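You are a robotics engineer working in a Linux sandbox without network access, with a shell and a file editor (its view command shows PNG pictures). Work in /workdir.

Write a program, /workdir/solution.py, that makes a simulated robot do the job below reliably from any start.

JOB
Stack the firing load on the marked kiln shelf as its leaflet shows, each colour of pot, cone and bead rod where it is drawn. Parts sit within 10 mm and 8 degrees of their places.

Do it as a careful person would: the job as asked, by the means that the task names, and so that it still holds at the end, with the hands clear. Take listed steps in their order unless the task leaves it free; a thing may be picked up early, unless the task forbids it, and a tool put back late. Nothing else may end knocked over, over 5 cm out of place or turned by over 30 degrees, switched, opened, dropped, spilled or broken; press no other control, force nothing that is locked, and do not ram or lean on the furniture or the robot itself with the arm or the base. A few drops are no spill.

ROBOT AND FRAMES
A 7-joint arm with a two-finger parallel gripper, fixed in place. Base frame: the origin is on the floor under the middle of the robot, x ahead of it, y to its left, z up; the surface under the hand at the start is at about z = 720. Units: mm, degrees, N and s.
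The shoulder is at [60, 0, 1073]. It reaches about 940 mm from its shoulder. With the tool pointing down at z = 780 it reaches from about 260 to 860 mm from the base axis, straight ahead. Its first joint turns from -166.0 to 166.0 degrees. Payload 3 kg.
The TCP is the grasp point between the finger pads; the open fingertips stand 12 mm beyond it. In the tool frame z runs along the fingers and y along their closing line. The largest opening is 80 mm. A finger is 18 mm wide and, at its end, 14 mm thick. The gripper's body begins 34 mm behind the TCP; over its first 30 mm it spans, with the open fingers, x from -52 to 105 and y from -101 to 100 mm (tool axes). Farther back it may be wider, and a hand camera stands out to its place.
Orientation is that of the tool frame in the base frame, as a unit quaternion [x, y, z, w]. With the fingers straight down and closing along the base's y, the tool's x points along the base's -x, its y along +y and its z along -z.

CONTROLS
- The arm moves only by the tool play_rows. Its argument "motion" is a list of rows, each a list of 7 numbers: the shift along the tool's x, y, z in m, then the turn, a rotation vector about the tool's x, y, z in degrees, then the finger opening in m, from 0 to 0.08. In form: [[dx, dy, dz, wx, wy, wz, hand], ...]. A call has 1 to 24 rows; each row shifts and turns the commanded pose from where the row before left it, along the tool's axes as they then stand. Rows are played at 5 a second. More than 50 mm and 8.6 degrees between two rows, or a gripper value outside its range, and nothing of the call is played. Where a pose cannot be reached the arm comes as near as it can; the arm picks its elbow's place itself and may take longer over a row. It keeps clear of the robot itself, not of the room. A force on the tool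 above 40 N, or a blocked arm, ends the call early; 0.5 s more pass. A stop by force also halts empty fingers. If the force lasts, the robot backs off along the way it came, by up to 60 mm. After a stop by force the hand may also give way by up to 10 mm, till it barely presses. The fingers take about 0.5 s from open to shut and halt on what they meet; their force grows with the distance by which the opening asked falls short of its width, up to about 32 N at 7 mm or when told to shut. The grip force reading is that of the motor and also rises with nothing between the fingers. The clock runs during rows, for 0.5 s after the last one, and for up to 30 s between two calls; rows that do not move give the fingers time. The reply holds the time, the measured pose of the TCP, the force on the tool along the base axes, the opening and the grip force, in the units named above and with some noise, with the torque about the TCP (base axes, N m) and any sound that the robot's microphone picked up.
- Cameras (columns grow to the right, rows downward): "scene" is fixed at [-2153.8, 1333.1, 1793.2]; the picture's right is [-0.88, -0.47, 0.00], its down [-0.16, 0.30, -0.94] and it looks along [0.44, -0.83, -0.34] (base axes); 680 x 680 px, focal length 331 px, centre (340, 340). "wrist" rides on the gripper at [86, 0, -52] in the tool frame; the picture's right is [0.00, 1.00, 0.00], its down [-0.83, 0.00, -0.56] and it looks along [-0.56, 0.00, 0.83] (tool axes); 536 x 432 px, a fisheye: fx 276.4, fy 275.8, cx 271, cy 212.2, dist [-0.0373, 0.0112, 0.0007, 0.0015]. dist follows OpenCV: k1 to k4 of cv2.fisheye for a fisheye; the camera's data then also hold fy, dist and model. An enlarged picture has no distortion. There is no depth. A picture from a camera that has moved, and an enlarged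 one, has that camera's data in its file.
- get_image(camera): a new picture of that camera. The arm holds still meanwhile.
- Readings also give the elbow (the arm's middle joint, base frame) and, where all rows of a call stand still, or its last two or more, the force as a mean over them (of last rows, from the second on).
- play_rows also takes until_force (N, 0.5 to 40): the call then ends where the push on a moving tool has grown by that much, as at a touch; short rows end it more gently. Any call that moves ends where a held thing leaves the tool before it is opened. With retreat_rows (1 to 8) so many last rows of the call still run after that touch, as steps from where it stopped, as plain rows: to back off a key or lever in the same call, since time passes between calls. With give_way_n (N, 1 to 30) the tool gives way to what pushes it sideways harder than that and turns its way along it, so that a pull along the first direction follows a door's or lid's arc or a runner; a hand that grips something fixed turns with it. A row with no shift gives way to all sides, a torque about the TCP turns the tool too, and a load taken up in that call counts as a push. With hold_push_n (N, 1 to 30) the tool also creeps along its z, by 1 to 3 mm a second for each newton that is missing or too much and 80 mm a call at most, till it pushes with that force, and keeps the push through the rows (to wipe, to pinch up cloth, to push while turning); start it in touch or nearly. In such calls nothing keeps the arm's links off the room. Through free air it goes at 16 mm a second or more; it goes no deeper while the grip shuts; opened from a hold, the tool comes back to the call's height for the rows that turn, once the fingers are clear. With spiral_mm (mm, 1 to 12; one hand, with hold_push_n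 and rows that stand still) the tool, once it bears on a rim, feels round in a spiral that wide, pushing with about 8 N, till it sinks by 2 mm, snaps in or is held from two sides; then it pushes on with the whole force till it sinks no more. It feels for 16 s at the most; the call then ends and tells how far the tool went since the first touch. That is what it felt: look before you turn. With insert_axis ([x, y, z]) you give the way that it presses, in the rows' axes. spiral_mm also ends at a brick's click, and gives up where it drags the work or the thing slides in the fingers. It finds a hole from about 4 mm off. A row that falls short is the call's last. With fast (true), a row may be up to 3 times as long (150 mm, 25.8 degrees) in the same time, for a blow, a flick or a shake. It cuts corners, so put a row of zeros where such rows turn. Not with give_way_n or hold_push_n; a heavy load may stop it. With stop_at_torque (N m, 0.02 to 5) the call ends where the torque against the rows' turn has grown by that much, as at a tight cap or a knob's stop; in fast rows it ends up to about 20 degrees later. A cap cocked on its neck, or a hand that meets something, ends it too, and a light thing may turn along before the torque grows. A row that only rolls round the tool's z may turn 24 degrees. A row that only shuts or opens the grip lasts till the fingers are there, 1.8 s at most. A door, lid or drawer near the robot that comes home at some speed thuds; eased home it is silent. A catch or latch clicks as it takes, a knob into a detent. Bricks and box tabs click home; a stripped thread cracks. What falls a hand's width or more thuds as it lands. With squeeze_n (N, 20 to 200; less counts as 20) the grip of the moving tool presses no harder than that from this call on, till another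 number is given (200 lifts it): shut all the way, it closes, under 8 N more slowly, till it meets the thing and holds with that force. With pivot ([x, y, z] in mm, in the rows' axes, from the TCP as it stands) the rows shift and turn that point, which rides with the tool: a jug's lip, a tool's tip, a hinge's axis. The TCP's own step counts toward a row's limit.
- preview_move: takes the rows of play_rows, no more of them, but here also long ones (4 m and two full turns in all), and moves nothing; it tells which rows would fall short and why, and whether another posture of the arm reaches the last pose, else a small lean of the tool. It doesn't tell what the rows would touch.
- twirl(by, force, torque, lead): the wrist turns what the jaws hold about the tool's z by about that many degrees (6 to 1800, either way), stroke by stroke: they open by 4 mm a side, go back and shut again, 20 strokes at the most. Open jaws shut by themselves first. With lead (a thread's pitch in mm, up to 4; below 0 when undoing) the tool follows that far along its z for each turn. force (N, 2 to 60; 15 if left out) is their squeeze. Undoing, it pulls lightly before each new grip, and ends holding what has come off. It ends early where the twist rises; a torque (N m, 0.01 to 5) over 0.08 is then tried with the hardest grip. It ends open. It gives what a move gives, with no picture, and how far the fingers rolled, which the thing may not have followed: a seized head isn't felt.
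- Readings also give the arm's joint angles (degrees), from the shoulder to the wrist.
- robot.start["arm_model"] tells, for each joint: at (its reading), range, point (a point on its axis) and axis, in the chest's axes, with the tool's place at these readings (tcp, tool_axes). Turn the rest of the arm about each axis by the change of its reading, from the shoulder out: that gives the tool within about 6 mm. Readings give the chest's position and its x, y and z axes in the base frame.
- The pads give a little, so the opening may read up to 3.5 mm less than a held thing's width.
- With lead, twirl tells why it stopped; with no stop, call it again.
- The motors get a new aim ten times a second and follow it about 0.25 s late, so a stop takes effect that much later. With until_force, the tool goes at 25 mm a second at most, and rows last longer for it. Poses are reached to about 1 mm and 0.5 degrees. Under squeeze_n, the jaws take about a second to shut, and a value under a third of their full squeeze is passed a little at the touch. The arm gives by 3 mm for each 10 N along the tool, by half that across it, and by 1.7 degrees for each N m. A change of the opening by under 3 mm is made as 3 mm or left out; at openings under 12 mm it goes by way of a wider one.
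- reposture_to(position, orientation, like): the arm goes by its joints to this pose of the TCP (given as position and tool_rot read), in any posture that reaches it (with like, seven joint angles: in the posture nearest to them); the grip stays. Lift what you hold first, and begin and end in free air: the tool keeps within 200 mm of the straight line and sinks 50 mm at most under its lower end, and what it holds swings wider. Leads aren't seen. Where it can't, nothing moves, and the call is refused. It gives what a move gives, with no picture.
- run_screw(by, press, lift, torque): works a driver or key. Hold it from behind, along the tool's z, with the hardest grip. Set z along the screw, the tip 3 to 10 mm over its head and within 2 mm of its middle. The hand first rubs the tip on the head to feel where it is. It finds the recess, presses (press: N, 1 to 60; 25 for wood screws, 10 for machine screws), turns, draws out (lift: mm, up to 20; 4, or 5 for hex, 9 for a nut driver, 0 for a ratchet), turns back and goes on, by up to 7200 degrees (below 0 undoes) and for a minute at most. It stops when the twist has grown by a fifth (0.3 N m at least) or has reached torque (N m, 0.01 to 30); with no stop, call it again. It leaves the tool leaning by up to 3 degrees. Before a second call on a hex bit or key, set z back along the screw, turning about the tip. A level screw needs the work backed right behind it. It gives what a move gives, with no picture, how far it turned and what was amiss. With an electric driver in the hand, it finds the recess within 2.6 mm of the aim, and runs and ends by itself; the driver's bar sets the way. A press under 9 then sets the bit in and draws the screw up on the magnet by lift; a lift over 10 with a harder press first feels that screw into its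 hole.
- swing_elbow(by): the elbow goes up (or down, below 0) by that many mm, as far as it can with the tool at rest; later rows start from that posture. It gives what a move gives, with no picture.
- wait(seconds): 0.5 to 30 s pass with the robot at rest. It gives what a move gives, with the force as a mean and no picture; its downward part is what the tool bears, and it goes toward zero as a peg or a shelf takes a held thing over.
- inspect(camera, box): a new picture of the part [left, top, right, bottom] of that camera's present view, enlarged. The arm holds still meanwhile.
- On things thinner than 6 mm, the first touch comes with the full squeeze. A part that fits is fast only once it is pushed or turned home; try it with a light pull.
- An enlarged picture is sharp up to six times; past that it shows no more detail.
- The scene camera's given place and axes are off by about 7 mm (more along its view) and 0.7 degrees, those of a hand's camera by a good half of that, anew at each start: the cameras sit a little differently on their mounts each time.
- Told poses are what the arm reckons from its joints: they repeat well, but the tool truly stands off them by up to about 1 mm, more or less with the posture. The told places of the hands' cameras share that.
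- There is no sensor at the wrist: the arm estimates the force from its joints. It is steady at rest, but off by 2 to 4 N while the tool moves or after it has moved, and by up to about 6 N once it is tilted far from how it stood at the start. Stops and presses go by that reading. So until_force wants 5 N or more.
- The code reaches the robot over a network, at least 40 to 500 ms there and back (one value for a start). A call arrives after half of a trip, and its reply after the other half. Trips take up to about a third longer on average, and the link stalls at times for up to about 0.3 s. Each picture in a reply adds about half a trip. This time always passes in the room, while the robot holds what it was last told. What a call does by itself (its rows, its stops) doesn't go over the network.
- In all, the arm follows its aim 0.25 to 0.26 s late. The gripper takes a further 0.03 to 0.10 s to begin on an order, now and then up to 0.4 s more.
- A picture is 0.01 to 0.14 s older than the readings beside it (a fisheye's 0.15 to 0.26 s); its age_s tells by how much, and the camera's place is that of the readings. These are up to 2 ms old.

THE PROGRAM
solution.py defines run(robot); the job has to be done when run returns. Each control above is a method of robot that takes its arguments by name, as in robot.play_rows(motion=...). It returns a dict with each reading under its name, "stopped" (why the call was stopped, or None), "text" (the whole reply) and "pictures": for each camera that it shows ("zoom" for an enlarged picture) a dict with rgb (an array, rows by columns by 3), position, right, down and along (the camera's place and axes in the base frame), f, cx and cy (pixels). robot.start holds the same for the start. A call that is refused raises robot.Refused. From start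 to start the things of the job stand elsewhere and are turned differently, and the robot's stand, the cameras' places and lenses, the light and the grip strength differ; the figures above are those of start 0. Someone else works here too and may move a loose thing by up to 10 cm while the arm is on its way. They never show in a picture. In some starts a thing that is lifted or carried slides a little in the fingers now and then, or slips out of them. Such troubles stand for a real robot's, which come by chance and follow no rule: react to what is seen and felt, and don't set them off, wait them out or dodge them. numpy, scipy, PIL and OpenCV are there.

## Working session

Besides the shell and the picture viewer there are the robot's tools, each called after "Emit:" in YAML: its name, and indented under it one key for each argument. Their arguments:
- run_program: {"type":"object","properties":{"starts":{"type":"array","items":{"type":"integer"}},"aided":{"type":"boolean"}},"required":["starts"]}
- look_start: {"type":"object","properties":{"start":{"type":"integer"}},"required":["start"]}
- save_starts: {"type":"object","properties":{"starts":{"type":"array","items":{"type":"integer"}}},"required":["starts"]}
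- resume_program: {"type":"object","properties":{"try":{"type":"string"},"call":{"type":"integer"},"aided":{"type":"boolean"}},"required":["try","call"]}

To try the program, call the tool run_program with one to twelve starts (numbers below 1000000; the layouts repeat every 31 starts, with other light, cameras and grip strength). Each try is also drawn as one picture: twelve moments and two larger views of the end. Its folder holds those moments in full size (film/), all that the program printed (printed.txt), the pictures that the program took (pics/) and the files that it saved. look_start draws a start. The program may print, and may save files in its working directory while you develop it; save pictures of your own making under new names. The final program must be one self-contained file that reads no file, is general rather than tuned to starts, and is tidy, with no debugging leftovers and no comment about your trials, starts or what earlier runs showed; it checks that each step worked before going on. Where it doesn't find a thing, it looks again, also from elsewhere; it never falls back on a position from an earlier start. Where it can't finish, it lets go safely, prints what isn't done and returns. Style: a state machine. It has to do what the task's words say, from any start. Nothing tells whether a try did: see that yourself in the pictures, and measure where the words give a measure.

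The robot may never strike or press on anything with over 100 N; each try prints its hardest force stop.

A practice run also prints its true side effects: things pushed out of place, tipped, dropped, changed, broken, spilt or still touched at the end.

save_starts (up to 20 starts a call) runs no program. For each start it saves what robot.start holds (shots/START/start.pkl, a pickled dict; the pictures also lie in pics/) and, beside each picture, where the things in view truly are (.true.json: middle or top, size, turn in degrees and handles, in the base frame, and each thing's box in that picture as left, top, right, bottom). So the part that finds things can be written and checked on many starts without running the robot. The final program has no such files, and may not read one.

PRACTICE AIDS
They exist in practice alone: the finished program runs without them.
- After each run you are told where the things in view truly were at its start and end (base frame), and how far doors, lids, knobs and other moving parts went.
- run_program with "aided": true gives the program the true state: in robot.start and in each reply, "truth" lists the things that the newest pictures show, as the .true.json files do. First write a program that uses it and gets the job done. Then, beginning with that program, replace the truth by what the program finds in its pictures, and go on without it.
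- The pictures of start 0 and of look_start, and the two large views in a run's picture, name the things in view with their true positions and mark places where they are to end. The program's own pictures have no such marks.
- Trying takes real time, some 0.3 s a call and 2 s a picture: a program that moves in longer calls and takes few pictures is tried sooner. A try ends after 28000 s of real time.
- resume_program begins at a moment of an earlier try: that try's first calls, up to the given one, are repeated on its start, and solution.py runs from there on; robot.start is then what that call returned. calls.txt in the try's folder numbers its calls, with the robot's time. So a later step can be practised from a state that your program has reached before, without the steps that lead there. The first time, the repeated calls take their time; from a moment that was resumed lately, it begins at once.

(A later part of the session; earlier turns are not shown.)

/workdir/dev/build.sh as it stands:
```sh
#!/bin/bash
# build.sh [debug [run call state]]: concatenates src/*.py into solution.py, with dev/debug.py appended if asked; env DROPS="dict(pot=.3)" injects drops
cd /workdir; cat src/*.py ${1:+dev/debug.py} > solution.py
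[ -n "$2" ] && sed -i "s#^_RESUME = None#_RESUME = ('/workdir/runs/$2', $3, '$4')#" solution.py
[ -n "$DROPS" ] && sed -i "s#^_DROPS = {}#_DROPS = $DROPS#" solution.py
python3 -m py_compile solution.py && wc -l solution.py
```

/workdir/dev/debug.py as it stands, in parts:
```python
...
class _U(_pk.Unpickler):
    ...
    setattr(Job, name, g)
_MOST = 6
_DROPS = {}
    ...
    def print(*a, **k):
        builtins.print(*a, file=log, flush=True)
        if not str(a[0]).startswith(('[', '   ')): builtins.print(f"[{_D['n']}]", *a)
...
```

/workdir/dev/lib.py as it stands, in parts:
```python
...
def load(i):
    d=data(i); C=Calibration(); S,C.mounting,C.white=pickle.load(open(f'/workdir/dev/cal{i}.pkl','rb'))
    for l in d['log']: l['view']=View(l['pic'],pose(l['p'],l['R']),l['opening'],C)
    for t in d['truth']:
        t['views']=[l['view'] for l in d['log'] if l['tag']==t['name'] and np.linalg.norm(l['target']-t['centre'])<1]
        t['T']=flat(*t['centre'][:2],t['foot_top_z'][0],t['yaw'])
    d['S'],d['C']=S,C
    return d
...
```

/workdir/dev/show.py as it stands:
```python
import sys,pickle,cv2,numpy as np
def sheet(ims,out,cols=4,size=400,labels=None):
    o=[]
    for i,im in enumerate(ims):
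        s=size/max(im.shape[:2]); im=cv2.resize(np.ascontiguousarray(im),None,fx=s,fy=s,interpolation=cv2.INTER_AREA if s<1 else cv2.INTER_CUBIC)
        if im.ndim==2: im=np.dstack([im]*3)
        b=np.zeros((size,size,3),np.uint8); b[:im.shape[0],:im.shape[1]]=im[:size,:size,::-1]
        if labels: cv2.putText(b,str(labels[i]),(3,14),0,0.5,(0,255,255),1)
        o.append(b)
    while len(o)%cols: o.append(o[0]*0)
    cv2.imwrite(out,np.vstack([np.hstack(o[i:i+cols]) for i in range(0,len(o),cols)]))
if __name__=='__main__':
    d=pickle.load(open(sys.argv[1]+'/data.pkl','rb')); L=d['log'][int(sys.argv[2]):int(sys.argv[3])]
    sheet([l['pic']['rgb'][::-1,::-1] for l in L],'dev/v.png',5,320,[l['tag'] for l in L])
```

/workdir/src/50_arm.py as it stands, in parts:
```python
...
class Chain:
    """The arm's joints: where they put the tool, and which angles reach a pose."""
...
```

Emit:
run_program:
  starts: [16,17,18,19,20,21,22,23,24,25,26,27]

```text
start 16: the program ran to its end; ended at 1103 s after 776 calls; force stops 0; side effects: none; picture: runs/019_start16/film.png
truly, at the start (base frame, mm): kiln stilt middle [507.0, -66.0, 733.0], turned 22.0 degrees; little pink pot middle [783.0, 204.0, 739.0], turned -39.0 degrees; kiln stilt middle [608.0, 127.0, 737.0], turned -45.0 degrees; little blue pot middle [699.0, 11.0, 749.0], turned 58.0 degrees; kiln stilt middle [769.0, 81.0, 737.0], turned -45.0 degrees; little green pot middle [602.0, 227.0, 749.0], turned -36.0 degrees; tall kiln post middle [94.0, 599.0, 732.0], turned 117.0 degrees; tall kiln post middle [74.0, 419.0, 765.0], turned 149.0 degrees; tall kiln post middle [111.0, 364.0, 765.0], turned 20.0 degrees; plain kiln shelf middle [272.0, 506.0, 774.0], turned -45.0 degrees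; cone holder middle [284.0, 242.0, 738.0], turned -4.0 degrees; red witness cone middle [232.0, 352.0, 759.0], turned -45.0 degrees; yellow witness cone middle [235.0, 299.0, 759.0], turned -45.0 degrees; grey witness cone middle [189.0, 309.0, 759.0], turned -45.0 degrees; bead rack middle [443.0, 79.0, 751.0], turned -158.0 degrees; orange bead rod middle [587.0, 14.0, 750.0], turned -45.0 degrees
truly, at the end (base frame, mm): little blue pot middle [426.0, 375.0, 773.0], turned 109.0 degrees; tall kiln post middle [345.0, 315.0, 774.0], turned 135.0 degrees; plain kiln shelf middle [440.0, 316.0, 813.0], turned -44.0 degrees; cone holder middle [408.0, 280.0, 826.0], turned -45.0 degrees; red witness cone middle [385.0, 301.0, 851.0], turned -46.0 degrees; yellow witness cone middle [406.0, 277.0, 851.0], turned -45.0 degrees; grey witness cone middle [428.0, 256.0, 851.0], turned -45.0 degrees; bead rack middle [467.0, 340.0, 839.0], turned 135.0 degrees; orange bead rod middle [456.0, 329.0, 854.0], turned 135.0 degrees; purple bead rod middle [479.0, 352.0, 854.0], turned 135.0 degrees; marked kiln shelf middle [442.0, 315.0, 734.0], turned -45.0 degrees; kiln board middle [410.0, 283.0, 745.0], turned -45.0 degrees; firing load leaflet middle [610.0, 483.0, 853.0], turned -46.0 degrees
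carry: the arm stopped: the held thing left the tool; the commanded pose is now the measured one
carry: the arm stopped: stopped in row 1: the held thing left the tool; the commanded pose is now the measured one
pick: the clay holder has moved
The load is stacked as the leaflet shows.

start 17: the program ran to its end; ended at 860 s after 595 calls; force stops 0; side effects: none; picture: runs/019_start17/film.png
truly, at the start (base frame, mm): kiln stilt middle [413.0, 342.0, 737.0], turned 127.0 degrees; little pink pot middle [817.0, 165.0, 739.0], turned -16.0 degrees; kiln stilt middle [665.0, 38.0, 737.0], turned -75.0 degrees; little blue pot middle [848.0, -10.0, 745.0], turned -68.0 degrees; kiln stilt middle [754.0, 66.0, 737.0], turned 17.0 degrees; little green pot middle [653.0, 132.0, 749.0], turned -91.0 degrees; tall kiln post middle [163.0, 453.0, 765.0], turned 149.0 degrees; tall kiln post middle [131.0, 495.0, 755.0], turned -103.0 degrees; tall kiln post middle [248.0, 288.0, 765.0], turned -88.0 degrees; plain kiln shelf middle [343.0, 435.0, 774.0], turned -45.0 degrees; cone holder middle [351.0, 115.0, 738.0], turned -57.0 degrees; red witness cone middle [302.0, 281.0, 759.0], turned -45.0 degrees; yellow witness cone middle [306.0, 228.0, 759.0], turned -45.0 degrees; grey witness cone middle [260.0, 239.0, 759.0], turned -45.0 degrees; bead rack middle [518.0, 9.0, 751.0], turned 85.0 degrees; orange bead rod middle [658.0, -56.0, 750.0], turned -45.0 degrees
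truly, at the end (base frame, mm): little pink pot middle [486.0, 216.0, 773.0], turned 3.0 degrees; kiln stilt middle [573.0, 227.0, 746.0], turned -45.0 degrees; kiln stilt middle [486.0, 216.0, 746.0], turned 45.0 degrees; little green pot middle [574.0, 228.0, 773.0], turned -71.0 degrees; tall kiln post middle [514.0, 148.0, 774.0], turned 46.0 degrees; tall kiln post middle [417.0, 245.0, 774.0], turned 135.0 degrees; plain kiln shelf middle [512.0, 246.0, 813.0], turned -44.0 degrees; cone holder middle [479.0, 209.0, 826.0], turned -45.0 degrees; red witness cone middle [455.0, 230.0, 851.0], turned -44.0 degrees; yellow witness cone middle [478.0, 208.0, 851.0], turned -44.0 degrees; grey witness cone middle [499.0, 185.0, 851.0], turned -44.0 degrees; bead rack middle [539.0, 269.0, 839.0], turned 135.0 degrees; orange bead rod middle [528.0, 258.0, 854.0], turned 135.0 degrees; purple bead rod middle [550.0, 281.0, 854.0], turned 135.0 degrees; marked kiln shelf middle [513.0, 244.0, 734.0], turned -45.0 degrees; kiln board middle [481.0, 212.0, 745.0], turned -45.0 degrees
The load is stacked as the leaflet shows.

start 18: the program ran to its end; ended at 1152 s after 638 calls; force stops 0; side effects: none; picture: runs/019_start18/film.png
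truly, at the start (base frame, mm): kiln stilt middle [536.0, -292.0, 737.0], turned 139.0 degrees; little pink pot middle [650.0, -349.0, 749.0], turned 173.0 degrees; kiln stilt middle [572.0, -407.0, 737.0], turned -99.0 degrees; little blue pot middle [654.0, -519.0, 749.0], turned -152.0 degrees; kiln stilt middle [580.0, -553.0, 733.0], turned -41.0 degrees; little green pot middle [637.0, -276.0, 749.0], turned -176.0 degrees; tall kiln post middle [460.0, 291.0, 755.0], turned 74.0 degrees; tall kiln post middle [460.0, 218.0, 765.0], turned 75.0 degrees; tall kiln post middle [379.0, -56.0, 765.0], turned -139.0 degrees; plain kiln shelf middle [600.0, 115.0, 774.0], turned -90.0 degrees; cone holder middle [369.0, -293.0, 736.0], turned 85.0 degrees; red witness cone middle [463.0, 35.0, 759.0], turned -90.0 degrees; yellow witness cone middle [428.0, -5.0, 759.0], turned -90.0 degrees; grey witness cone middle [403.0, 35.0, 759.0], turned -90.0 degrees; bead rack middle [450.0, -305.0, 751.0], turned -90.0 degrees; orange bead rod middle [475.0, -455.0, 750.0], turned -90.0 degrees
truly, at the end (base frame, mm): little green pot middle [617.0, -194.0, 773.0], turned 165.0 degrees; tall kiln post middle [518.0, -73.0, 774.0], turned 0.0 degrees; tall kiln post middle [518.0, -209.0, 774.0], turned 1.0 degrees; plain kiln shelf middle [586.0, -143.0, 813.0], turned -89.0 degrees; cone holder middle [536.0, -141.0, 826.0], turned -90.0 degrees; red witness cone middle [534.0, -109.0, 851.0], turned -90.0 degrees; yellow witness cone middle [534.0, -141.0, 851.0], turned -90.0 degrees; grey witness cone middle [534.0, -173.0, 851.0], turned -90.0 degrees; bead rack middle [621.0, -140.0, 839.0], turned -90.0 degrees; orange bead rod middle [605.0, -139.0, 854.0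], turned 90.0 degrees; purple bead rod middle [637.0, -141.0, 854.0], turned 90.0 degrees; marked kiln shelf middle [585.0, -140.0, 734.0], turned -90.0 degrees; kiln board middle [540.0, -140.0, 745.0], turned -90.0 degrees; firing load leaflet middle [852.0, -91.0, 853.0], turned -82.0 degrees
pick: the clay stilt has moved
The load is stacked as the leaflet shows.

start 19: the program ran to its end; ended at 958 s after 666 calls; force stops 0; side effects: none; picture: runs/019_start19/film.png
truly, at the start (base frame, mm): kiln stilt middle [367.0, -430.0, 735.0], turned -175.0 degrees; little pink pot middle [716.0, -487.0, 746.0], turned 158.0 degrees; kiln stilt middle [388.0, -308.0, 737.0], turned -42.0 degrees; little blue pot middle [627.0, -518.0, 749.0], turned -91.0 degrees; kiln stilt middle [562.0, -559.0, 732.0], turned 169.0 degrees; little green pot middle [681.0, -319.0, 749.0], turned -87.0 degrees; tall kiln post middle [398.0, 237.0, 765.0], turned 162.0 degrees; tall kiln post middle [411.0, 173.0, 765.0], turned -138.0 degrees; tall kiln post middle [426.0, 79.0, 765.0], turned -62.0 degrees; plain kiln shelf middle [600.0, 115.0, 774.0], turned -90.0 degrees; cone holder middle [408.0, -140.0, 738.0], turned -33.0 degrees; red witness cone middle [463.0, 35.0, 759.0], turned -90.0 degrees; yellow witness cone middle [428.0, -5.0, 759.0], turned -90.0 degrees; grey witness cone middle [403.0, 35.0, 759.0], turned -90.0 degrees; bead rack middle [479.0, -316.0, 751.0], turned -68.0 degrees; orange bead rod middle [475.0, -455.0, 750.0], turned -90.0 degrees
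truly, at the end (base frame, mm): tall kiln post middle [518.0, -73.0, 774.0], turned 90.0 degrees; tall kiln post middle [517.0, -210.0, 774.0], turned -180.0 degrees; plain kiln shelf middle [585.0, -139.0, 813.0], turned -90.0 degrees; cone holder middle [535.0, -142.0, 826.0], turned 90.0 degrees; red witness cone middle [533.0, -110.0, 851.0], turned -90.0 degrees; yellow witness cone middle [533.0, -141.0, 851.0], turned -90.0 degrees; grey witness cone middle [533.0, -173.0, 851.0], turned -90.0 degrees; bead rack middle [620.0, -143.0, 839.0], turned 90.0 degrees; orange bead rod middle [604.0, -139.0, 854.0], turned 90.0 degrees; purple bead rod middle [636.0, -142.0, 854.0], turned 90.0 degrees; marked kiln shelf middle [585.0, -140.0, 734.0], turned -90.0 degrees; kiln board middle [540.0, -140.0, 745.0], turned -90.0 degrees; firing load leaflet middle [842.0, -139.0, 853.0], turned -95.0 degrees
carry: there is no clear way to the part's place
The load is stacked as the leaflet shows.

start 20: the program ran to its end; ended at 1038 s after 634 calls; force stops 0; side effects: none; picture: runs/019_start20/film.png
truly, at the start (base frame, mm): kiln stilt middle [585.0, 139.0, 737.0], turned 99.0 degrees; little pink pot middle [842.0, 60.0, 745.0], turned -118.0 degrees; kiln stilt middle [636.0, 83.0, 737.0], turned 77.0 degrees; little blue pot middle [764.0, 92.0, 749.0], turned -45.0 degrees; kiln stilt middle [724.0, -47.0, 736.0], turned -97.0 degrees; little green pot middle [646.0, 190.0, 749.0], turned -107.0 degrees; tall kiln post middle [187.0, 388.0, 765.0], turned -121.0 degrees; tall kiln post middle [44.0, 470.0, 755.0], turned 108.0 degrees; tall kiln post middle [228.0, 339.0, 765.0], turned -98.0 degrees; plain kiln shelf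 middle [307.0, 470.0, 774.0], turned -45.0 degrees; cone holder middle [380.0, 130.0, 738.0], turned 159.0 degrees; red witness cone middle [267.0, 317.0, 759.0], turned -45.0 degrees; yellow witness cone middle [271.0, 264.0, 759.0], turned -45.0 degrees; grey witness cone middle [225.0, 274.0, 759.0], turned -45.0 degrees; bead rack middle [478.0, 52.0, 751.0], turned -34.0 degrees; orange bead rod middle [622.0, -21.0, 750.0], turned -45.0 degrees
truly, at the end (base frame, mm): kiln stilt middle [462.0, 340.0, 746.0], turned 45.0 degrees; little blue pot middle [461.0, 338.0, 773.0], turned -13.0 degrees; tall kiln post middle [383.0, 280.0, 774.0], turned 45.0 degrees; plain kiln shelf middle [480.0, 278.0, 813.0], turned -44.0 degrees; cone holder middle [442.0, 244.0, 826.0], turned -45.0 degrees; red witness cone middle [419.0, 265.0, 851.0], turned -44.0 degrees; yellow witness cone middle [440.0, 243.0, 851.0], turned -46.0 degrees; grey witness cone middle [463.0, 221.0, 851.0], turned -46.0 degrees; bead rack middle [503.0, 304.0, 839.0], turned 135.0 degrees; orange bead rod middle [492.0, 292.0, 854.0], turned 135.0 degrees; purple bead rod middle [513.0, 316.0, 854.0], turned 135.0 degrees; marked kiln shelf middle [477.0, 279.0, 734.0], turned -45.0 degrees; kiln board middle [445.0, 248.0, 745.0], turned -45.0 degrees; firing load leaflet middle [644.0, 509.0, 853.0], turned -58.0 degrees
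The load is stacked as the leaflet shows.

start 21: the program ran to its end; ended at 927 s after 645 calls; force stops 0; side effects: none; picture: runs/019_start21/film.png
truly, at the start (base frame, mm): kiln stilt middle [291.0, 254.0, 737.0], turned 153.0 degrees; little pink pot middle [827.0, 239.0, 739.0], turned -151.0 degrees; kiln stilt middle [613.0, 206.0, 737.0], turned 42.0 degrees; little blue pot middle [747.0, 154.0, 749.0], turned -66.0 degrees; kiln stilt middle [741.0, 42.0, 736.0], turned -33.0 degrees; little green pot middle [354.0, 203.0, 749.0], turned 71.0 degrees; tall kiln post middle [44.0, 555.0, 755.0], turned 17.0 degrees; tall kiln post middle [100.0, 622.0, 732.0], turned -29.0 degrees; tall kiln post middle [74.0, 467.0, 765.0], turned -16.0 degrees; plain kiln shelf middle [307.0, 541.0, 774.0], turned -45.0 degrees; cone holder middle [543.0, 168.0, 738.0], turned -61.0 degrees; red witness cone middle [267.0, 387.0, 759.0], turned -45.0 degrees; yellow witness cone middle [270.0, 334.0, 759.0], turned -45.0 degrees; grey witness cone middle [225.0, 345.0, 759.0], turned -45.0 degrees; bead rack middle [470.0, 110.0, 751.0], turned 162.0 degrees; orange bead rod middle [622.0, 50.0, 750.0], turned -45.0 degrees
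truly, at the end (base frame, mm): kiln stilt middle [461.0, 412.0, 746.0], turned 135.0 degrees; little blue pot middle [461.0, 410.0, 773.0], turned -35.0 degrees; tall kiln post middle [381.0, 350.0, 774.0], turned 135.0 degrees; plain kiln shelf middle [480.0, 349.0, 813.0], turned -45.0 degrees; cone holder middle [443.0, 315.0, 826.0], turned -45.0 degrees; red witness cone middle [419.0, 337.0, 851.0], turned -45.0 degrees; yellow witness cone middle [440.0, 314.0, 851.0], turned -45.0 degrees; grey witness cone middle [463.0, 291.0, 851.0], turned -45.0 degrees; bead rack middle [504.0, 374.0, 839.0], turned -45.0 degrees; orange bead rod middle [491.0, 365.0, 854.0], turned -45.0 degrees; purple bead rod middle [513.0, 387.0, 854.0], turned -45.0 degrees; marked kiln shelf middle [477.0, 350.0, 734.0], turned -45.0 degrees; kiln board middle [445.0, 318.0, 745.0], turned -45.0 degrees; firing load leaflet middle [639.0, 584.0, 853.0], turned -54.0 degrees
The load is stacked as the leaflet shows.

start 22: the program ran to its end; ended at 1012 s after 603 calls; force stops 0; side effects: none; picture: runs/019_start22/film.png
truly, at the start (base frame, mm): kiln stilt middle [558.0, -317.0, 737.0], turned 175.0 degrees; little pink pot middle [697.0, -558.0, 739.0], turned -106.0 degrees; kiln stilt middle [307.0, -487.0, 733.0], turned -32.0 degrees; little blue pot middle [592.0, -546.0, 749.0], turned 20.0 degrees; kiln stilt middle [497.0, -473.0, 737.0], turned -37.0 degrees; little green pot middle [636.0, -371.0, 749.0], turned -108.0 degrees; tall kiln post middle [342.0, 167.0, 765.0], turned -22.0 degrees; tall kiln post middle [425.0, 81.0, 765.0], turned 120.0 degrees; tall kiln post middle [534.0, -70.0, 765.0], turned -74.0 degrees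; plain kiln shelf middle [550.0, 65.0, 774.0], turned -90.0 degrees; cone holder middle [341.0, -165.0, 738.0], turned 10.0 degrees; red witness cone middle [413.0, -15.0, 759.0], turned -90.0 degrees; yellow witness cone middle [378.0, -55.0, 759.0], turned -90.0 degrees; grey witness cone middle [353.0, -15.0, 759.0], turned -90.0 degrees; bead rack middle [381.0, -331.0, 751.0], turned -57.0 degrees; orange bead rod middle [425.0, -505.0, 750.0], turned -90.0 degrees
truly, at the end (base frame, mm): little blue pot middle [566.0, -135.0, 773.0], turned 71.0 degrees; tall kiln post middle [467.0, -122.0, 774.0], turned -90.0 degrees; tall kiln post middle [467.0, -259.0, 774.0], turned 90.0 degrees; plain kiln shelf middle [535.0, -188.0, 813.0], turned -89.0 degrees; cone holder middle [486.0, -190.0, 826.0], turned 90.0 degrees; red witness cone middle [485.0, -157.0, 851.0], turned -90.0 degrees; yellow witness cone middle [484.0, -190.0, 851.0], turned -90.0 degrees; grey witness cone middle [484.0, -221.0, 851.0], turned -90.0 degrees; bead rack middle [571.0, -191.0, 839.0], turned -90.0 degrees; orange bead rod middle [555.0, -189.0, 854.0], turned 90.0 degrees; purple bead rod middle [587.0, -188.0, 854.0], turned 90.0 degrees; marked kiln shelf middle [535.0, -190.0, 734.0], turned -90.0 degrees; kiln board middle [490.0, -190.0, 745.0], turned -90.0 degrees; firing load leaflet middle [792.0, -173.0, 853.0], turned -91.0 degrees
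The load is stacked as the leaflet shows.

start 23: the program ran to its end; ended at 1126 s after 601 calls; force stops 0; side effects: none; picture: runs/019_start23/film.png
truly, at the start (base frame, mm): kiln stilt middle [561.0, 247.0, 737.0], turned -150.0 degrees; little pink pot middle [835.0, 98.0, 739.0], turned 4.0 degrees; kiln stilt middle [507.0, 7.0, 734.0], turned -172.0 degrees; little blue pot middle [765.0, 147.0, 749.0], turned -177.0 degrees; kiln stilt middle [730.0, 32.0, 736.0], turned -113.0 degrees; little green pot middle [653.0, 154.0, 749.0], turned -176.0 degrees; tall kiln post middle [68.0, 568.0, 755.0], turned -115.0 degrees; tall kiln post middle [37.0, 526.0, 755.0], turned -95.0 degrees; tall kiln post middle [166.0, 391.0, 765.0], turned 25.0 degrees; plain kiln shelf middle [307.0, 541.0, 774.0], turned -45.0 degrees; cone holder middle [375.0, 189.0, 738.0], turned 37.0 degrees; red witness cone middle [267.0, 387.0, 759.0], turned -45.0 degrees; yellow witness cone middle [270.0, 334.0, 759.0], turned -45.0 degrees; grey witness cone middle [225.0, 345.0, 759.0], turned -45.0 degrees; bead rack middle [498.0, 138.0, 751.0], turned -45.0 degrees; orange bead rod middle [622.0, 50.0, 750.0], turned -45.0 degrees
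truly, at the end (base frame, mm): little pink pot middle [449.0, 323.0, 773.0], turned 122.0 degrees; little green pot middle [537.0, 333.0, 773.0], turned -153.0 degrees; tall kiln post middle [478.0, 254.0, 774.0], turned -135.0 degrees; tall kiln post middle [381.0, 350.0, 774.0], turned -135.0 degrees; plain kiln shelf middle [475.0, 351.0, 813.0], turned -45.0 degrees; cone holder middle [442.0, 316.0, 826.0], turned 135.0 degrees; red witness cone middle [418.0, 337.0, 851.0], turned -45.0 degrees; yellow witness cone middle [440.0, 315.0, 851.0], turned -45.0 degrees; grey witness cone middle [463.0, 292.0, 851.0], turned -45.0 degrees; bead rack middle [502.0, 375.0, 839.0], turned -45.0 degrees; orange bead rod middle [490.0, 364.0, 854.0], turned -45.0 degrees; purple bead rod middle [513.0, 386.0, 854.0], turned -45.0 degrees; marked kiln shelf middle [477.0, 350.0, 734.0], turned -45.0 degrees; kiln board middle [445.0, 318.0, 745.0], turned -45.0 degrees; firing load leaflet middle [646.0, 575.0, 853.0], turned -34.0 degrees
The load is stacked as the leaflet shows.

start 24: the program ran to its end; ended at 1057 s after 619 calls; force stops 0; side effects: none; picture: runs/019_start24/film.png
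truly, at the start (base frame, mm): kiln stilt middle [529.0, 133.0, 737.0], turned 67.0 degrees; little pink pot middle [841.0, 123.0, 739.0], turned 153.0 degrees; kiln stilt middle [603.0, 155.0, 737.0], turned -32.0 degrees; little blue pot middle [686.0, -24.0, 749.0], turned -135.0 degrees; kiln stilt middle [736.0, 16.0, 737.0], turned 80.0 degrees; little green pot middle [376.0, 122.0, 749.0], turned 106.0 degrees; tall kiln post middle [146.0, 537.0, 755.0], turned -61.0 degrees; tall kiln post middle [95.0, 503.0, 755.0], turned -113.0 degrees; tall kiln post middle [368.0, 347.0, 765.0], turned 118.0 degrees; plain kiln shelf middle [308.0, 470.0, 774.0], turned -45.0 degrees; cone holder middle [317.0, 205.0, 738.0], turned 134.0 degrees; red witness cone middle [267.0, 317.0, 759.0], turned -45.0 degrees; yellow witness cone middle [271.0, 264.0, 759.0], turned -45.0 degrees; grey witness cone middle [225.0, 274.0, 759.0], turned -45.0 degrees; bead rack middle [479.0, 36.0, 751.0], turned -162.0 degrees; orange bead rod middle [622.0, -21.0, 750.0], turned -45.0 degrees
truly, at the end (base frame, mm): little pink pot middle [449.0, 252.0, 773.0], turned -157.0 degrees; kiln stilt middle [447.0, 252.0, 746.0], turned -135.0 degrees; tall kiln post middle [476.0, 181.0, 774.0], turned 135.0 degrees; tall kiln post middle [378.0, 278.0, 774.0], turned 135.0 degrees; plain kiln shelf middle [479.0, 279.0, 813.0], turned -44.0 degrees; cone holder middle [440.0, 245.0, 826.0], turned 135.0 degrees; red witness cone middle [415.0, 266.0, 851.0], turned -45.0 degrees; yellow witness cone middle [437.0, 243.0, 851.0], turned -45.0 degrees; grey witness cone middle [460.0, 220.0, 851.0], turned -45.0 degrees; bead rack middle [500.0, 305.0, 839.0], turned -45.0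 degrees; orange bead rod middle [489.0, 293.0, 854.0], turned 135.0 degrees; purple bead rod middle [512.0, 316.0, 854.0], turned 135.0 degrees; marked kiln shelf middle [477.0, 279.0, 734.0], turned -45.0 degrees; kiln board middle [445.0, 248.0, 745.0], turned -45.0 degrees; firing load leaflet middle [601.0, 503.0, 853.0], turned -47.0 degrees
The load is stacked as the leaflet shows.

start 25: the program ran to its end; ended at 943 s after 650 calls; force stops 0; side effects: none; picture: runs/019_start25/film.png
truly, at the start (base frame, mm): kiln stilt middle [566.0, 134.0, 737.0], turned -8.0 degrees; little pink pot middle [832.0, 36.0, 744.0], turned -80.0 degrees; kiln stilt middle [632.0, 88.0, 737.0], turned 112.0 degrees; little blue pot middle [748.0, -32.0, 746.0], turned -47.0 degrees; kiln stilt middle [704.0, 32.0, 737.0], turned -45.0 degrees; little green pot middle [620.0, 220.0, 749.0], turned 80.0 degrees; tall kiln post middle [95.0, 508.0, 755.0], turned 43.0 degrees; tall kiln post middle [44.0, 482.0, 732.0], turned -122.0 degrees; tall kiln post middle [127.0, 353.0, 765.0], turned 171.0 degrees; plain kiln shelf middle [308.0, 470.0, 774.0], turned -45.0 degrees; cone holder middle [359.0, 74.0, 733.0], turned 132.0 degrees; red witness cone middle [267.0, 317.0, 759.0], turned -45.0 degrees; yellow witness cone middle [271.0, 263.0, 759.0], turned -45.0 degrees; grey witness cone middle [225.0, 274.0, 759.0], turned -45.0 degrees; bead rack middle [499.0, 67.0, 751.0], turned -45.0 degrees; orange bead rod middle [622.0, -21.0, 750.0], turned -45.0 degrees
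truly, at the end (base frame, mm): little blue pot middle [460.0, 341.0, 773.0], turned 78.0 degrees; tall kiln post middle [380.0, 279.0, 774.0], turned 45.0 degrees; plain kiln shelf middle [479.0, 278.0, 813.0], turned -45.0 degrees; cone holder middle [442.0, 245.0, 826.0], turned -45.0 degrees; red witness cone middle [418.0, 266.0, 851.0], turned -45.0 degrees; yellow witness cone middle [439.0, 244.0, 851.0], turned -45.0 degrees; grey witness cone middle [462.0, 221.0, 851.0], turned -45.0 degrees; bead rack middle [502.0, 304.0, 839.0], turned -45.0 degrees; orange bead rod middle [490.0, 294.0, 854.0], turned 135.0 degrees; purple bead rod middle [513.0, 316.0, 854.0], turned 135.0 degrees; marked kiln shelf middle [477.0, 279.0, 734.0], turned -45.0 degrees; kiln board middle [445.0, 247.0, 745.0], turned -45.0 degrees; firing load leaflet middle [654.0, 493.0, 853.0], turned -43.0 degrees
The load is stacked as the leaflet shows.

start 26: the program ran to its end; ended at 666 s after 404 calls; force stops 0; side effects: none; picture: runs/019_start26/film.png
truly, at the start (base frame, mm): kiln stilt middle [477.0, 158.0, 737.0], turned -81.0 degrees; little pink pot middle [913.0, 181.0, 744.0], turned 82.0 degrees; kiln stilt middle [771.0, 127.0, 737.0], turned -95.0 degrees; little blue pot middle [864.0, 74.0, 749.0], turned 65.0 degrees; kiln stilt middle [782.0, 48.0, 737.0], turned 144.0 degrees; little green pot middle [688.0, 227.0, 749.0], turned 146.0 degrees; tall kiln post middle [157.0, 533.0, 755.0], turned -88.0 degrees; tall kiln post middle [257.0, 537.0, 765.0], turned -86.0 degrees; tall kiln post middle [299.0, 368.0, 765.0], turned 105.0 degrees; plain kiln shelf middle [414.0, 506.0, 774.0], turned -45.0 degrees; cone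 holder middle [408.0, 233.0, 738.0], turned 40.0 degrees; red witness cone middle [373.0, 352.0, 759.0], turned -45.0 degrees; yellow witness cone middle [377.0, 299.0, 759.0], turned -45.0 degrees; grey witness cone middle [331.0, 309.0, 759.0], turned -45.0 degrees; bead rack middle [588.0, 116.0, 751.0], turned -132.0 degrees; orange bead rod middle [728.0, 14.0, 750.0], turned -45.0 degrees
truly, at the end (base frame, mm): kiln stilt middle [569.0, 374.0, 746.0], turned -46.0 degrees; little pink pot middle [913.0, 181.0, 744.0], turned 82.0 degrees; kiln stilt middle [644.0, 299.0, 746.0], turned -44.0 degrees; little blue pot middle [568.0, 375.0, 773.0], turned 125.0 degrees; kiln stilt middle [557.0, 287.0, 746.0], turned 136.0 degrees; little green pot middle [644.0, 298.0, 773.0], turned 162.0 degrees; tall kiln post middle [157.0, 533.0, 755.0], turned -88.0 degrees; tall kiln post middle [257.0, 537.0, 765.0], turned -86.0 degrees; tall kiln post middle [299.0, 368.0, 765.0], turned 105.0 degrees; plain kiln shelf middle [414.0, 506.0, 774.0], turned -45.0 degrees; cone holder middle [408.0, 233.0, 738.0], turned 40.0 degrees; red witness cone middle [373.0, 352.0, 759.0], turned -45.0 degrees; yellow witness cone middle [377.0, 299.0, 759.0], turned -45.0 degrees; grey witness cone middle [331.0, 309.0, 759.0], turned -45.0 degrees; bead rack middle [588.0, 116.0, 751.0], turned -132.0 degrees; orange bead rod middle [728.0, 14.0, 750.0], turned -45.0 degrees
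locate: no view of the pot can be had
locate: no view of the pot can be had
locate: no view of the pot can be had
locate: no view of the pot can be had
locate: no view of the pot can be had
locate: no view of the pot can be had
locate: no view of the pot can be had
locate: no view of the pot can be had
locate: no view of the pot can be had
Not done: pink pot (front), tan post (back), tan post (right), tan post (left), white shelf (on the posts), tan rack (back), clay holder (front), red cone (left), yellow cone (middle), grey cone (right), orange rod (front), purple rod (back).

start 27: the program ran to its end; ended at 870 s after 606 calls; force stops 0; side effects: none; picture: runs/019_start27/film.png
truly, at the start (base frame, mm): kiln stilt middle [558.0, 118.0, 737.0], turned -73.0 degrees; little pink pot middle [792.0, 157.0, 745.0], turned -170.0 degrees; kiln stilt middle [592.0, -137.0, 737.0], turned 50.0 degrees; little blue pot middle [733.0, 51.0, 749.0], turned -140.0 degrees; kiln stilt middle [695.0, -29.0, 737.0], turned -118.0 degrees; little green pot middle [641.0, 237.0, 749.0], turned 56.0 degrees; tall kiln post middle [99.0, 509.0, 755.0], turned -130.0 degrees; tall kiln post middle [67.0, 428.0, 765.0], turned -73.0 degrees; tall kiln post middle [219.0, 380.0, 765.0], turned 156.0 degrees; plain kiln shelf middle [308.0, 470.0, 774.0], turned -45.0 degrees; cone holder middle [305.0, 196.0, 738.0], turned -131.0 degrees; red witness cone middle [267.0, 317.0, 759.0], turned -45.0 degrees; yellow witness cone middle [271.0, 263.0, 759.0], turned -45.0 degrees; grey witness cone middle [225.0, 274.0, 759.0], turned -45.0 degrees; bead rack middle [439.0, 46.0, 751.0], turned 3.0 degrees; orange bead rod middle [622.0, -21.0,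 750.0], turned -45.0 degrees
truly, at the end (base frame, mm): little pink pot middle [449.0, 253.0, 773.0], turned -130.0 degrees; tall kiln post middle [379.0, 279.0, 774.0], turned 135.0 degrees; plain kiln shelf middle [477.0, 279.0, 813.0], turned -45.0 degrees; cone holder middle [442.0, 243.0, 826.0], turned 135.0 degrees; red witness cone middle [419.0, 264.0, 851.0], turned -45.0 degrees; yellow witness cone middle [440.0, 240.0, 851.0], turned -46.0 degrees; grey witness cone middle [463.0, 219.0, 851.0], turned -45.0 degrees; bead rack middle [501.0, 304.0, 839.0], turned 135.0 degrees; orange bead rod middle [490.0, 293.0, 854.0], turned 135.0 degrees; purple bead rod middle [512.0, 316.0, 854.0], turned 135.0 degrees; marked kiln shelf middle [477.0, 279.0, 734.0], turned -45.0 degrees; kiln board middle [445.0, 247.0, 745.0], turned -45.0 degrees; firing load leaflet middle [628.0, 518.0, 853.0], turned -37.0 degrees
The load is stacked as the leaflet shows.
```

View /workdir/runs/019_start26/film.png

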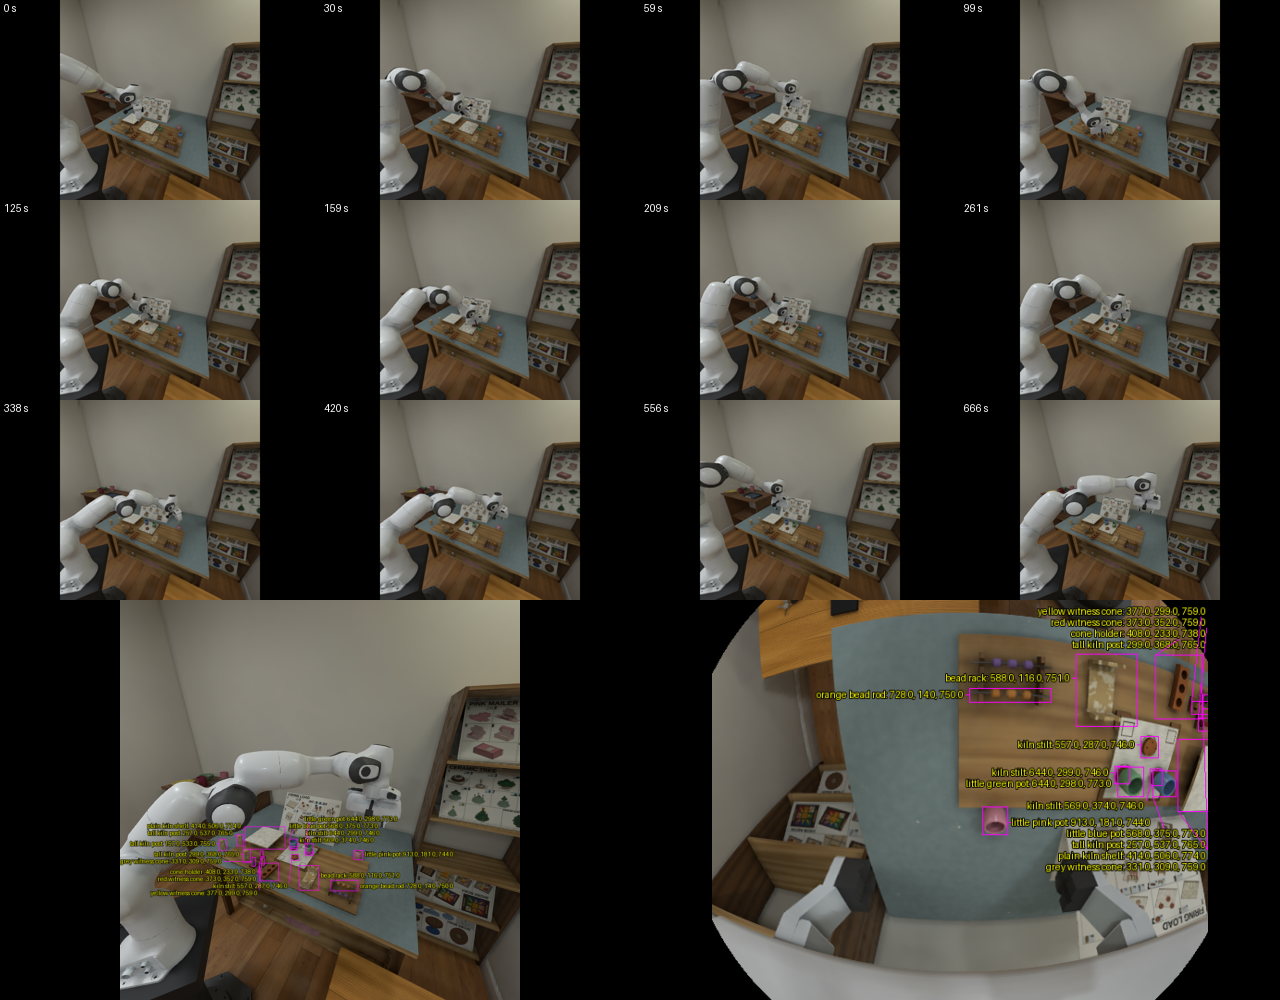

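View /workdir/runs/019_start16/film.png

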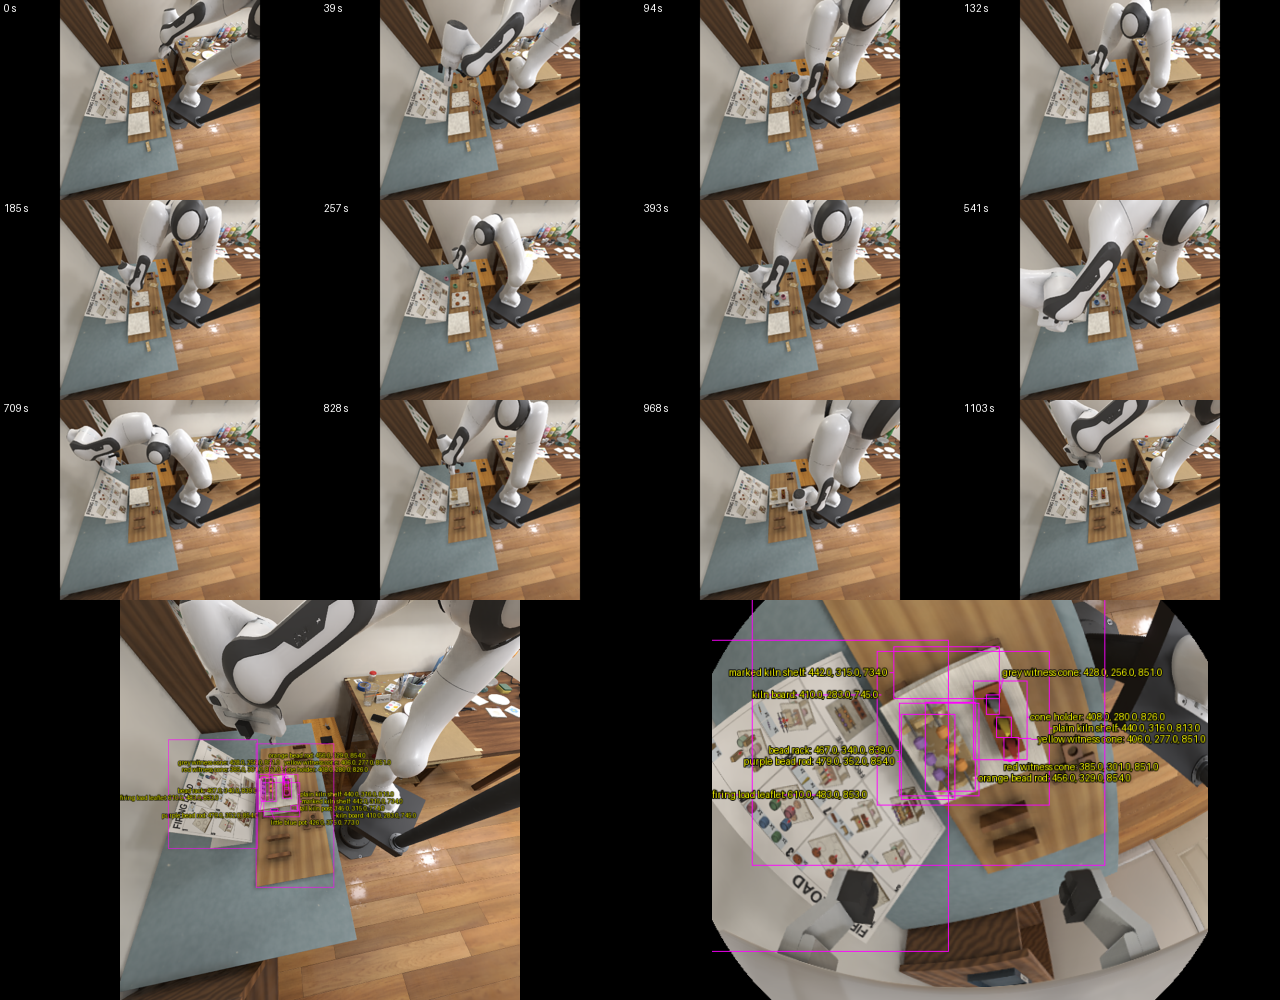

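Emit:
save_starts:
  starts: [26,57,88,119]

```text
shots/26: start.pkl, pics/000_scene.true.json, pics/000_wrist.true.json
shots/57: start.pkl, pics/000_scene.true.json, pics/000_wrist.true.json
shots/88: start.pkl, pics/000_scene.true.json, pics/000_wrist.true.json
shots/119: start.pkl, pics/000_scene.true.json, pics/000_wrist.true.json
```

```bash
cd /workdir && cat dev/lib.py | head -60; cat dev/t_state.py; ls runs/019_start26; ls runs/019_start26/pics | wc -l
```

```text
import glob,pickle,sys,time,os
for _f in sorted(glob.glob('/workdir/src/*.py')): exec(compile(open(_f).read(),_f,'exec'))
from show import sheet
np.set_printoptions(precision=2,suppress=True,linewidth=170)
DATA=sorted(glob.glob('/workdir/runs/0[01][09]_*/data.pkl'))
def data(i): return pickle.load(open(DATA[i],'rb'))
def load(i):
    d=data(i); C=Calibration(); S,C.mounting,C.white=pickle.load(open(f'/workdir/dev/cal{i}.pkl','rb'))
    for l in d['log']: l['view']=View(l['pic'],pose(l['p'],l['R']),l['opening'],C)
    for t in d['truth']:
        t['views']=[l['view'] for l in d['log'] if l['tag']==t['name'] and np.linalg.norm(l['target']-t['centre'])<1]
        t['T']=flat(*t['centre'][:2],t['foot_top_z'][0],t['yaw'])
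    d['S'],d['C']=S,C
    return d
def rect(view,T,o,a,b,half,n=500,grid=5,gain=1.5):
    g=np.linspace(-half,half,n); A,B=np.meshgrid(g,-g)
    P=apply(T,np.array(o,float)+A[...,None]*np.array(a)+B[...,None]*np.array(b))
    im=np.clip(sample(view.rgb,view.project(P)).astype(float)*gain,0,255)
    for k in np.arange(-(half//grid)*grid,half+.1,grid):
        j=int(round((k+half)/(2*half)*(n-1))); w=.6 if k==0 else (.3 if k%(2*grid)==0 else .12)
        im[j]=im[j]*(1-w)+255*w; im[:,j]=im[:,j]*(1-w)+255*w
    return im.astype(np.uint8)
def shape_of(n):
    for k,s in (('stilt',STILT),('pot',POT),('post',POST),('shelf',SHELF),('holder',HOLDER),('rack',RACK),('cone',CONE),('rod',ROD)):
        if k in n: return s
def true_pose(t):
    s=shape_of(t['name']); c=np.array(t['centre'],float)
    if t['tilt']<=1:
        T=flat(*c[:2],t['foot_top_z'][0],t['yaw'])
        return T@pose((0,2.39,0)) if s is CONE else T
def draw(view,shape,T,others=(),im=None,k=1,col=(0,255,0)):
    if im is None: im=cv2.resize(np.clip(view.rgb*1.3,0,255).astype(np.uint8),None,fx=k,fy=k,interpolation=cv2.INTER_CUBIC)
    p,_=shape.outline(apply(invert(T),view.eye)); p=apply(T,p); p=p[unhidden(p,view,others)]
    for u,v in (view.project(p)+.5)*k-.5: cv2.circle(im,(int(round(u*8)),int(round(v*8))),8,col,-1,cv2.LINE_AA,3)
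    return im
PAL=np.array([(110,70,20),(0,70,70),(60,20,20),(255,90,0),(255,220,120),(255,130,200),(60,100,255),(0,220,0),(255,0,0),(255,255,0),(255,170,0),(160,0,255),(255,255,255),(128,128,128)],np.uint8)
from rv import *
def job_at(run,n,name):
    r=Run(run); F,C,w,rd=r.state(n,name); j=Job(type('R',(),dict(start=r.d['start']))); j.__dict__.update(F); j.arm.calibration=C; j.arm.width=w; j.arm.reading.update(rd); return j
def show(j,m,th=None):
    if not m: print(None); return
    th=th or j.thing; a,c=th.pose@m.grip.tool,m.goal@m.grip.tool; L=invert(j.bench.frame)@m.goal
    print(f"cost {m.cost:.1f} tilts {angle(a[:3,2],-Z):.0f} {angle(c[:3,2],-Z):.0f} goal {L[:3,3]} tilt {angle(L[:3,2],Z):.0f} yaw {bearing(L[:3,0]):.0f} open {m.pick_opening} {m.release_opening}")
if __name__=='__main__':
    for a in sys.argv[1:]:
        run,n=a.split(':'); j=job_at(run,int(n),'plan'); t0=time.time(); m=j.parking_move(j.thing); show(j,m); print(time.time()-t0)
calls.txt
film
film.png
pics
printed.txt
solution.py
214
```

```bash
cd /workdir && export OMP_NUM_THREADS=1 && cat > dev/t_far.py <<'EOF'
from lib import *
import json
for s in (26,57,88,119):
    st=pickle.load(open(f'/workdir/shots/{s}/start.pkl','rb')); c=Chain(st)
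    print(s,'shoulder',c.shoulder,'stretch',c.stretch,c.wrist_back,c.wrist_aside,'range',np.array(st['arm_model']['range'])[3], st['chest position'])
    for cam in ('scene','wrist'):
        for t in json.load(open(f'/workdir/shots/{s}/pics/000_{cam}.true.json')):
            if isinstance(t,dict) and 'pink' in t['name']: print('   ',t)
EOF
cd dev && python3 t_far.py 2>&1 | cut -c1-400
```

```text
26 shoulder [  60.     0.1 1073. ] stretch 719.4300946055527 207.01964476941077 87.96883925315252 range [  6. 174.] [0.0, 0.1, 1073.0]
57 shoulder [  59.8    0.1 1073. ] stretch 719.2752907255785 206.99132441134861 87.97273224378027 range [  6. 174.] [-0.2, 0.1, 1073.0]
88 shoulder [  59.8   -0.2 1072.9] stretch 719.3623557716505 206.92470337177792 87.97850382054555 range [  6. 174.] [-0.2, -0.2, 1072.9]
119 shoulder [  60.1    -0.09 1072.8 ] stretch 719.3930125093025 206.9684369441943 88.04860257348234 range [  6. 174.] [0.1, -0.1, 1072.8]
```

```bash
cd /workdir && head -c 600 shots/26/pics/000_scene.true.json; echo; grep -l pink shots/{26,57,88,119}/pics/*.true.json; dev/build.sh debug; sed -i 's/^_MOST = 6/_MOST = 1/' solution.py
```

```text
{"time_s": 0.0, "things": [{"name": "kiln stilt", "centre": [477.0, 158.0, 737.0], "size": [40.0, 40.0, 15.0], "yaw": -81.0, "tilt": 0, "foot_top_z": [730.0, 745.0], "box": [274, 468, 288, 481]}, {"name": "little pink pot", "centre": [913.0, 181.0, 744.0], "size": [47.0, 47.0, 38.0], "yaw": 82.0, "tilt": 17, "foot_top_z": [716.0, 772.0], "box": [397, 425, 412, 441]}, {"name": "kiln stilt", "centre": [771.0, 127.0, 737.0], "size": [40.0, 40.0, 15.0], "yaw": -95.0, "tilt": 0, "foot_top_z": [730.0, 745.0], "box": [369, 450, 381, 462]}, {"name": "little blue pot", "centre": [864.0, 74.0, 749.0], "
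shots/26/pics/000_scene.true.json
shots/26/pics/000_wrist.true.json
shots/57/pics/000_scene.true.json
shots/57/pics/000_wrist.true.json
shots/88/pics/000_scene.true.json
shots/88/pics/000_wrist.true.json
shots/119/pics/000_scene.true.json
shots/119/pics/000_wrist.true.json
2050 solution.py
```

```bash
cd /workdir && for s in 26 57 88 119; do python3 -c "
import json
for t in json.load(open('shots/$s/pics/000_scene.true.json'))['things']:
    if 'pot' in t['name'] or 'marked' in t['name']: print($s,t['name'],t['centre'],t['tilt'],t['yaw'])"; done
```

```text
26 little pink pot [913.0, 181.0, 744.0] 17 82.0
26 little blue pot [864.0, 74.0, 749.0] 0 65.0
26 little green pot [688.0, 227.0, 749.0] 0 146.0
57 little pink pot [913.0, 181.0, 744.0] 17 82.0
57 little blue pot [864.0, 74.0, 749.0] 0 65.0
57 little green pot [688.0, 227.0, 749.0] 0 146.0
88 little pink pot [913.0, 181.0, 744.0] 17 82.0
88 little blue pot [864.0, 74.0, 749.0] 0 65.0
88 little green pot [688.0, 227.0, 749.0] 0 146.0
119 little pink pot [913.0, 181.0, 744.0] 17 82.0
119 little blue pot [864.0, 74.0, 749.0] 0 65.0
119 little green pot [688.0, 227.0, 749.0] 0 146.0
```

Emit:
save_starts:
  starts: [0,1,2,3,4,5,6,7,8,9,10,11,12,13,14,15]

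```text
shots/0: start.pkl, pics/000_scene.true.json, pics/000_wrist.true.json
shots/1: start.pkl, pics/000_scene.true.json, pics/000_wrist.true.json
shots/2: start.pkl, pics/000_scene.true.json, pics/000_wrist.true.json
shots/3: start.pkl, pics/000_scene.true.json, pics/000_wrist.true.json
shots/4: start.pkl, pics/000_scene.true.json, pics/000_wrist.true.json
shots/5: start.pkl, pics/000_scene.true.json, pics/000_wrist.true.json
shots/6: start.pkl, pics/000_scene.true.json, pics/000_wrist.true.json
shots/7: start.pkl, pics/000_scene.true.json, pics/000_wrist.true.json
shots/8: start.pkl, pics/000_scene.true.json, pics/000_wrist.true.json
shots/9: start.pkl, pics/000_scene.true.json, pics/000_wrist.true.json
shots/10: start.pkl, pics/000_scene.true.json, pics/000_wrist.true.json
shots/11: start.pkl, pics/000_scene.true.json, pics/000_wrist.true.json
shots/12: start.pkl, pics/000_scene.true.json, pics/000_wrist.true.json
shots/13: start.pkl, pics/000_scene.true.json, pics/000_wrist.true.json
shots/14: start.pkl, pics/000_scene.true.json, pics/000_wrist.true.json
shots/15: start.pkl, pics/000_scene.true.json, pics/000_wrist.true.json
```

```bash
cd /workdir && sed -i 's/^_MOST = 1/_MOST = 3/' solution.py
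```

```text
(no output)
```

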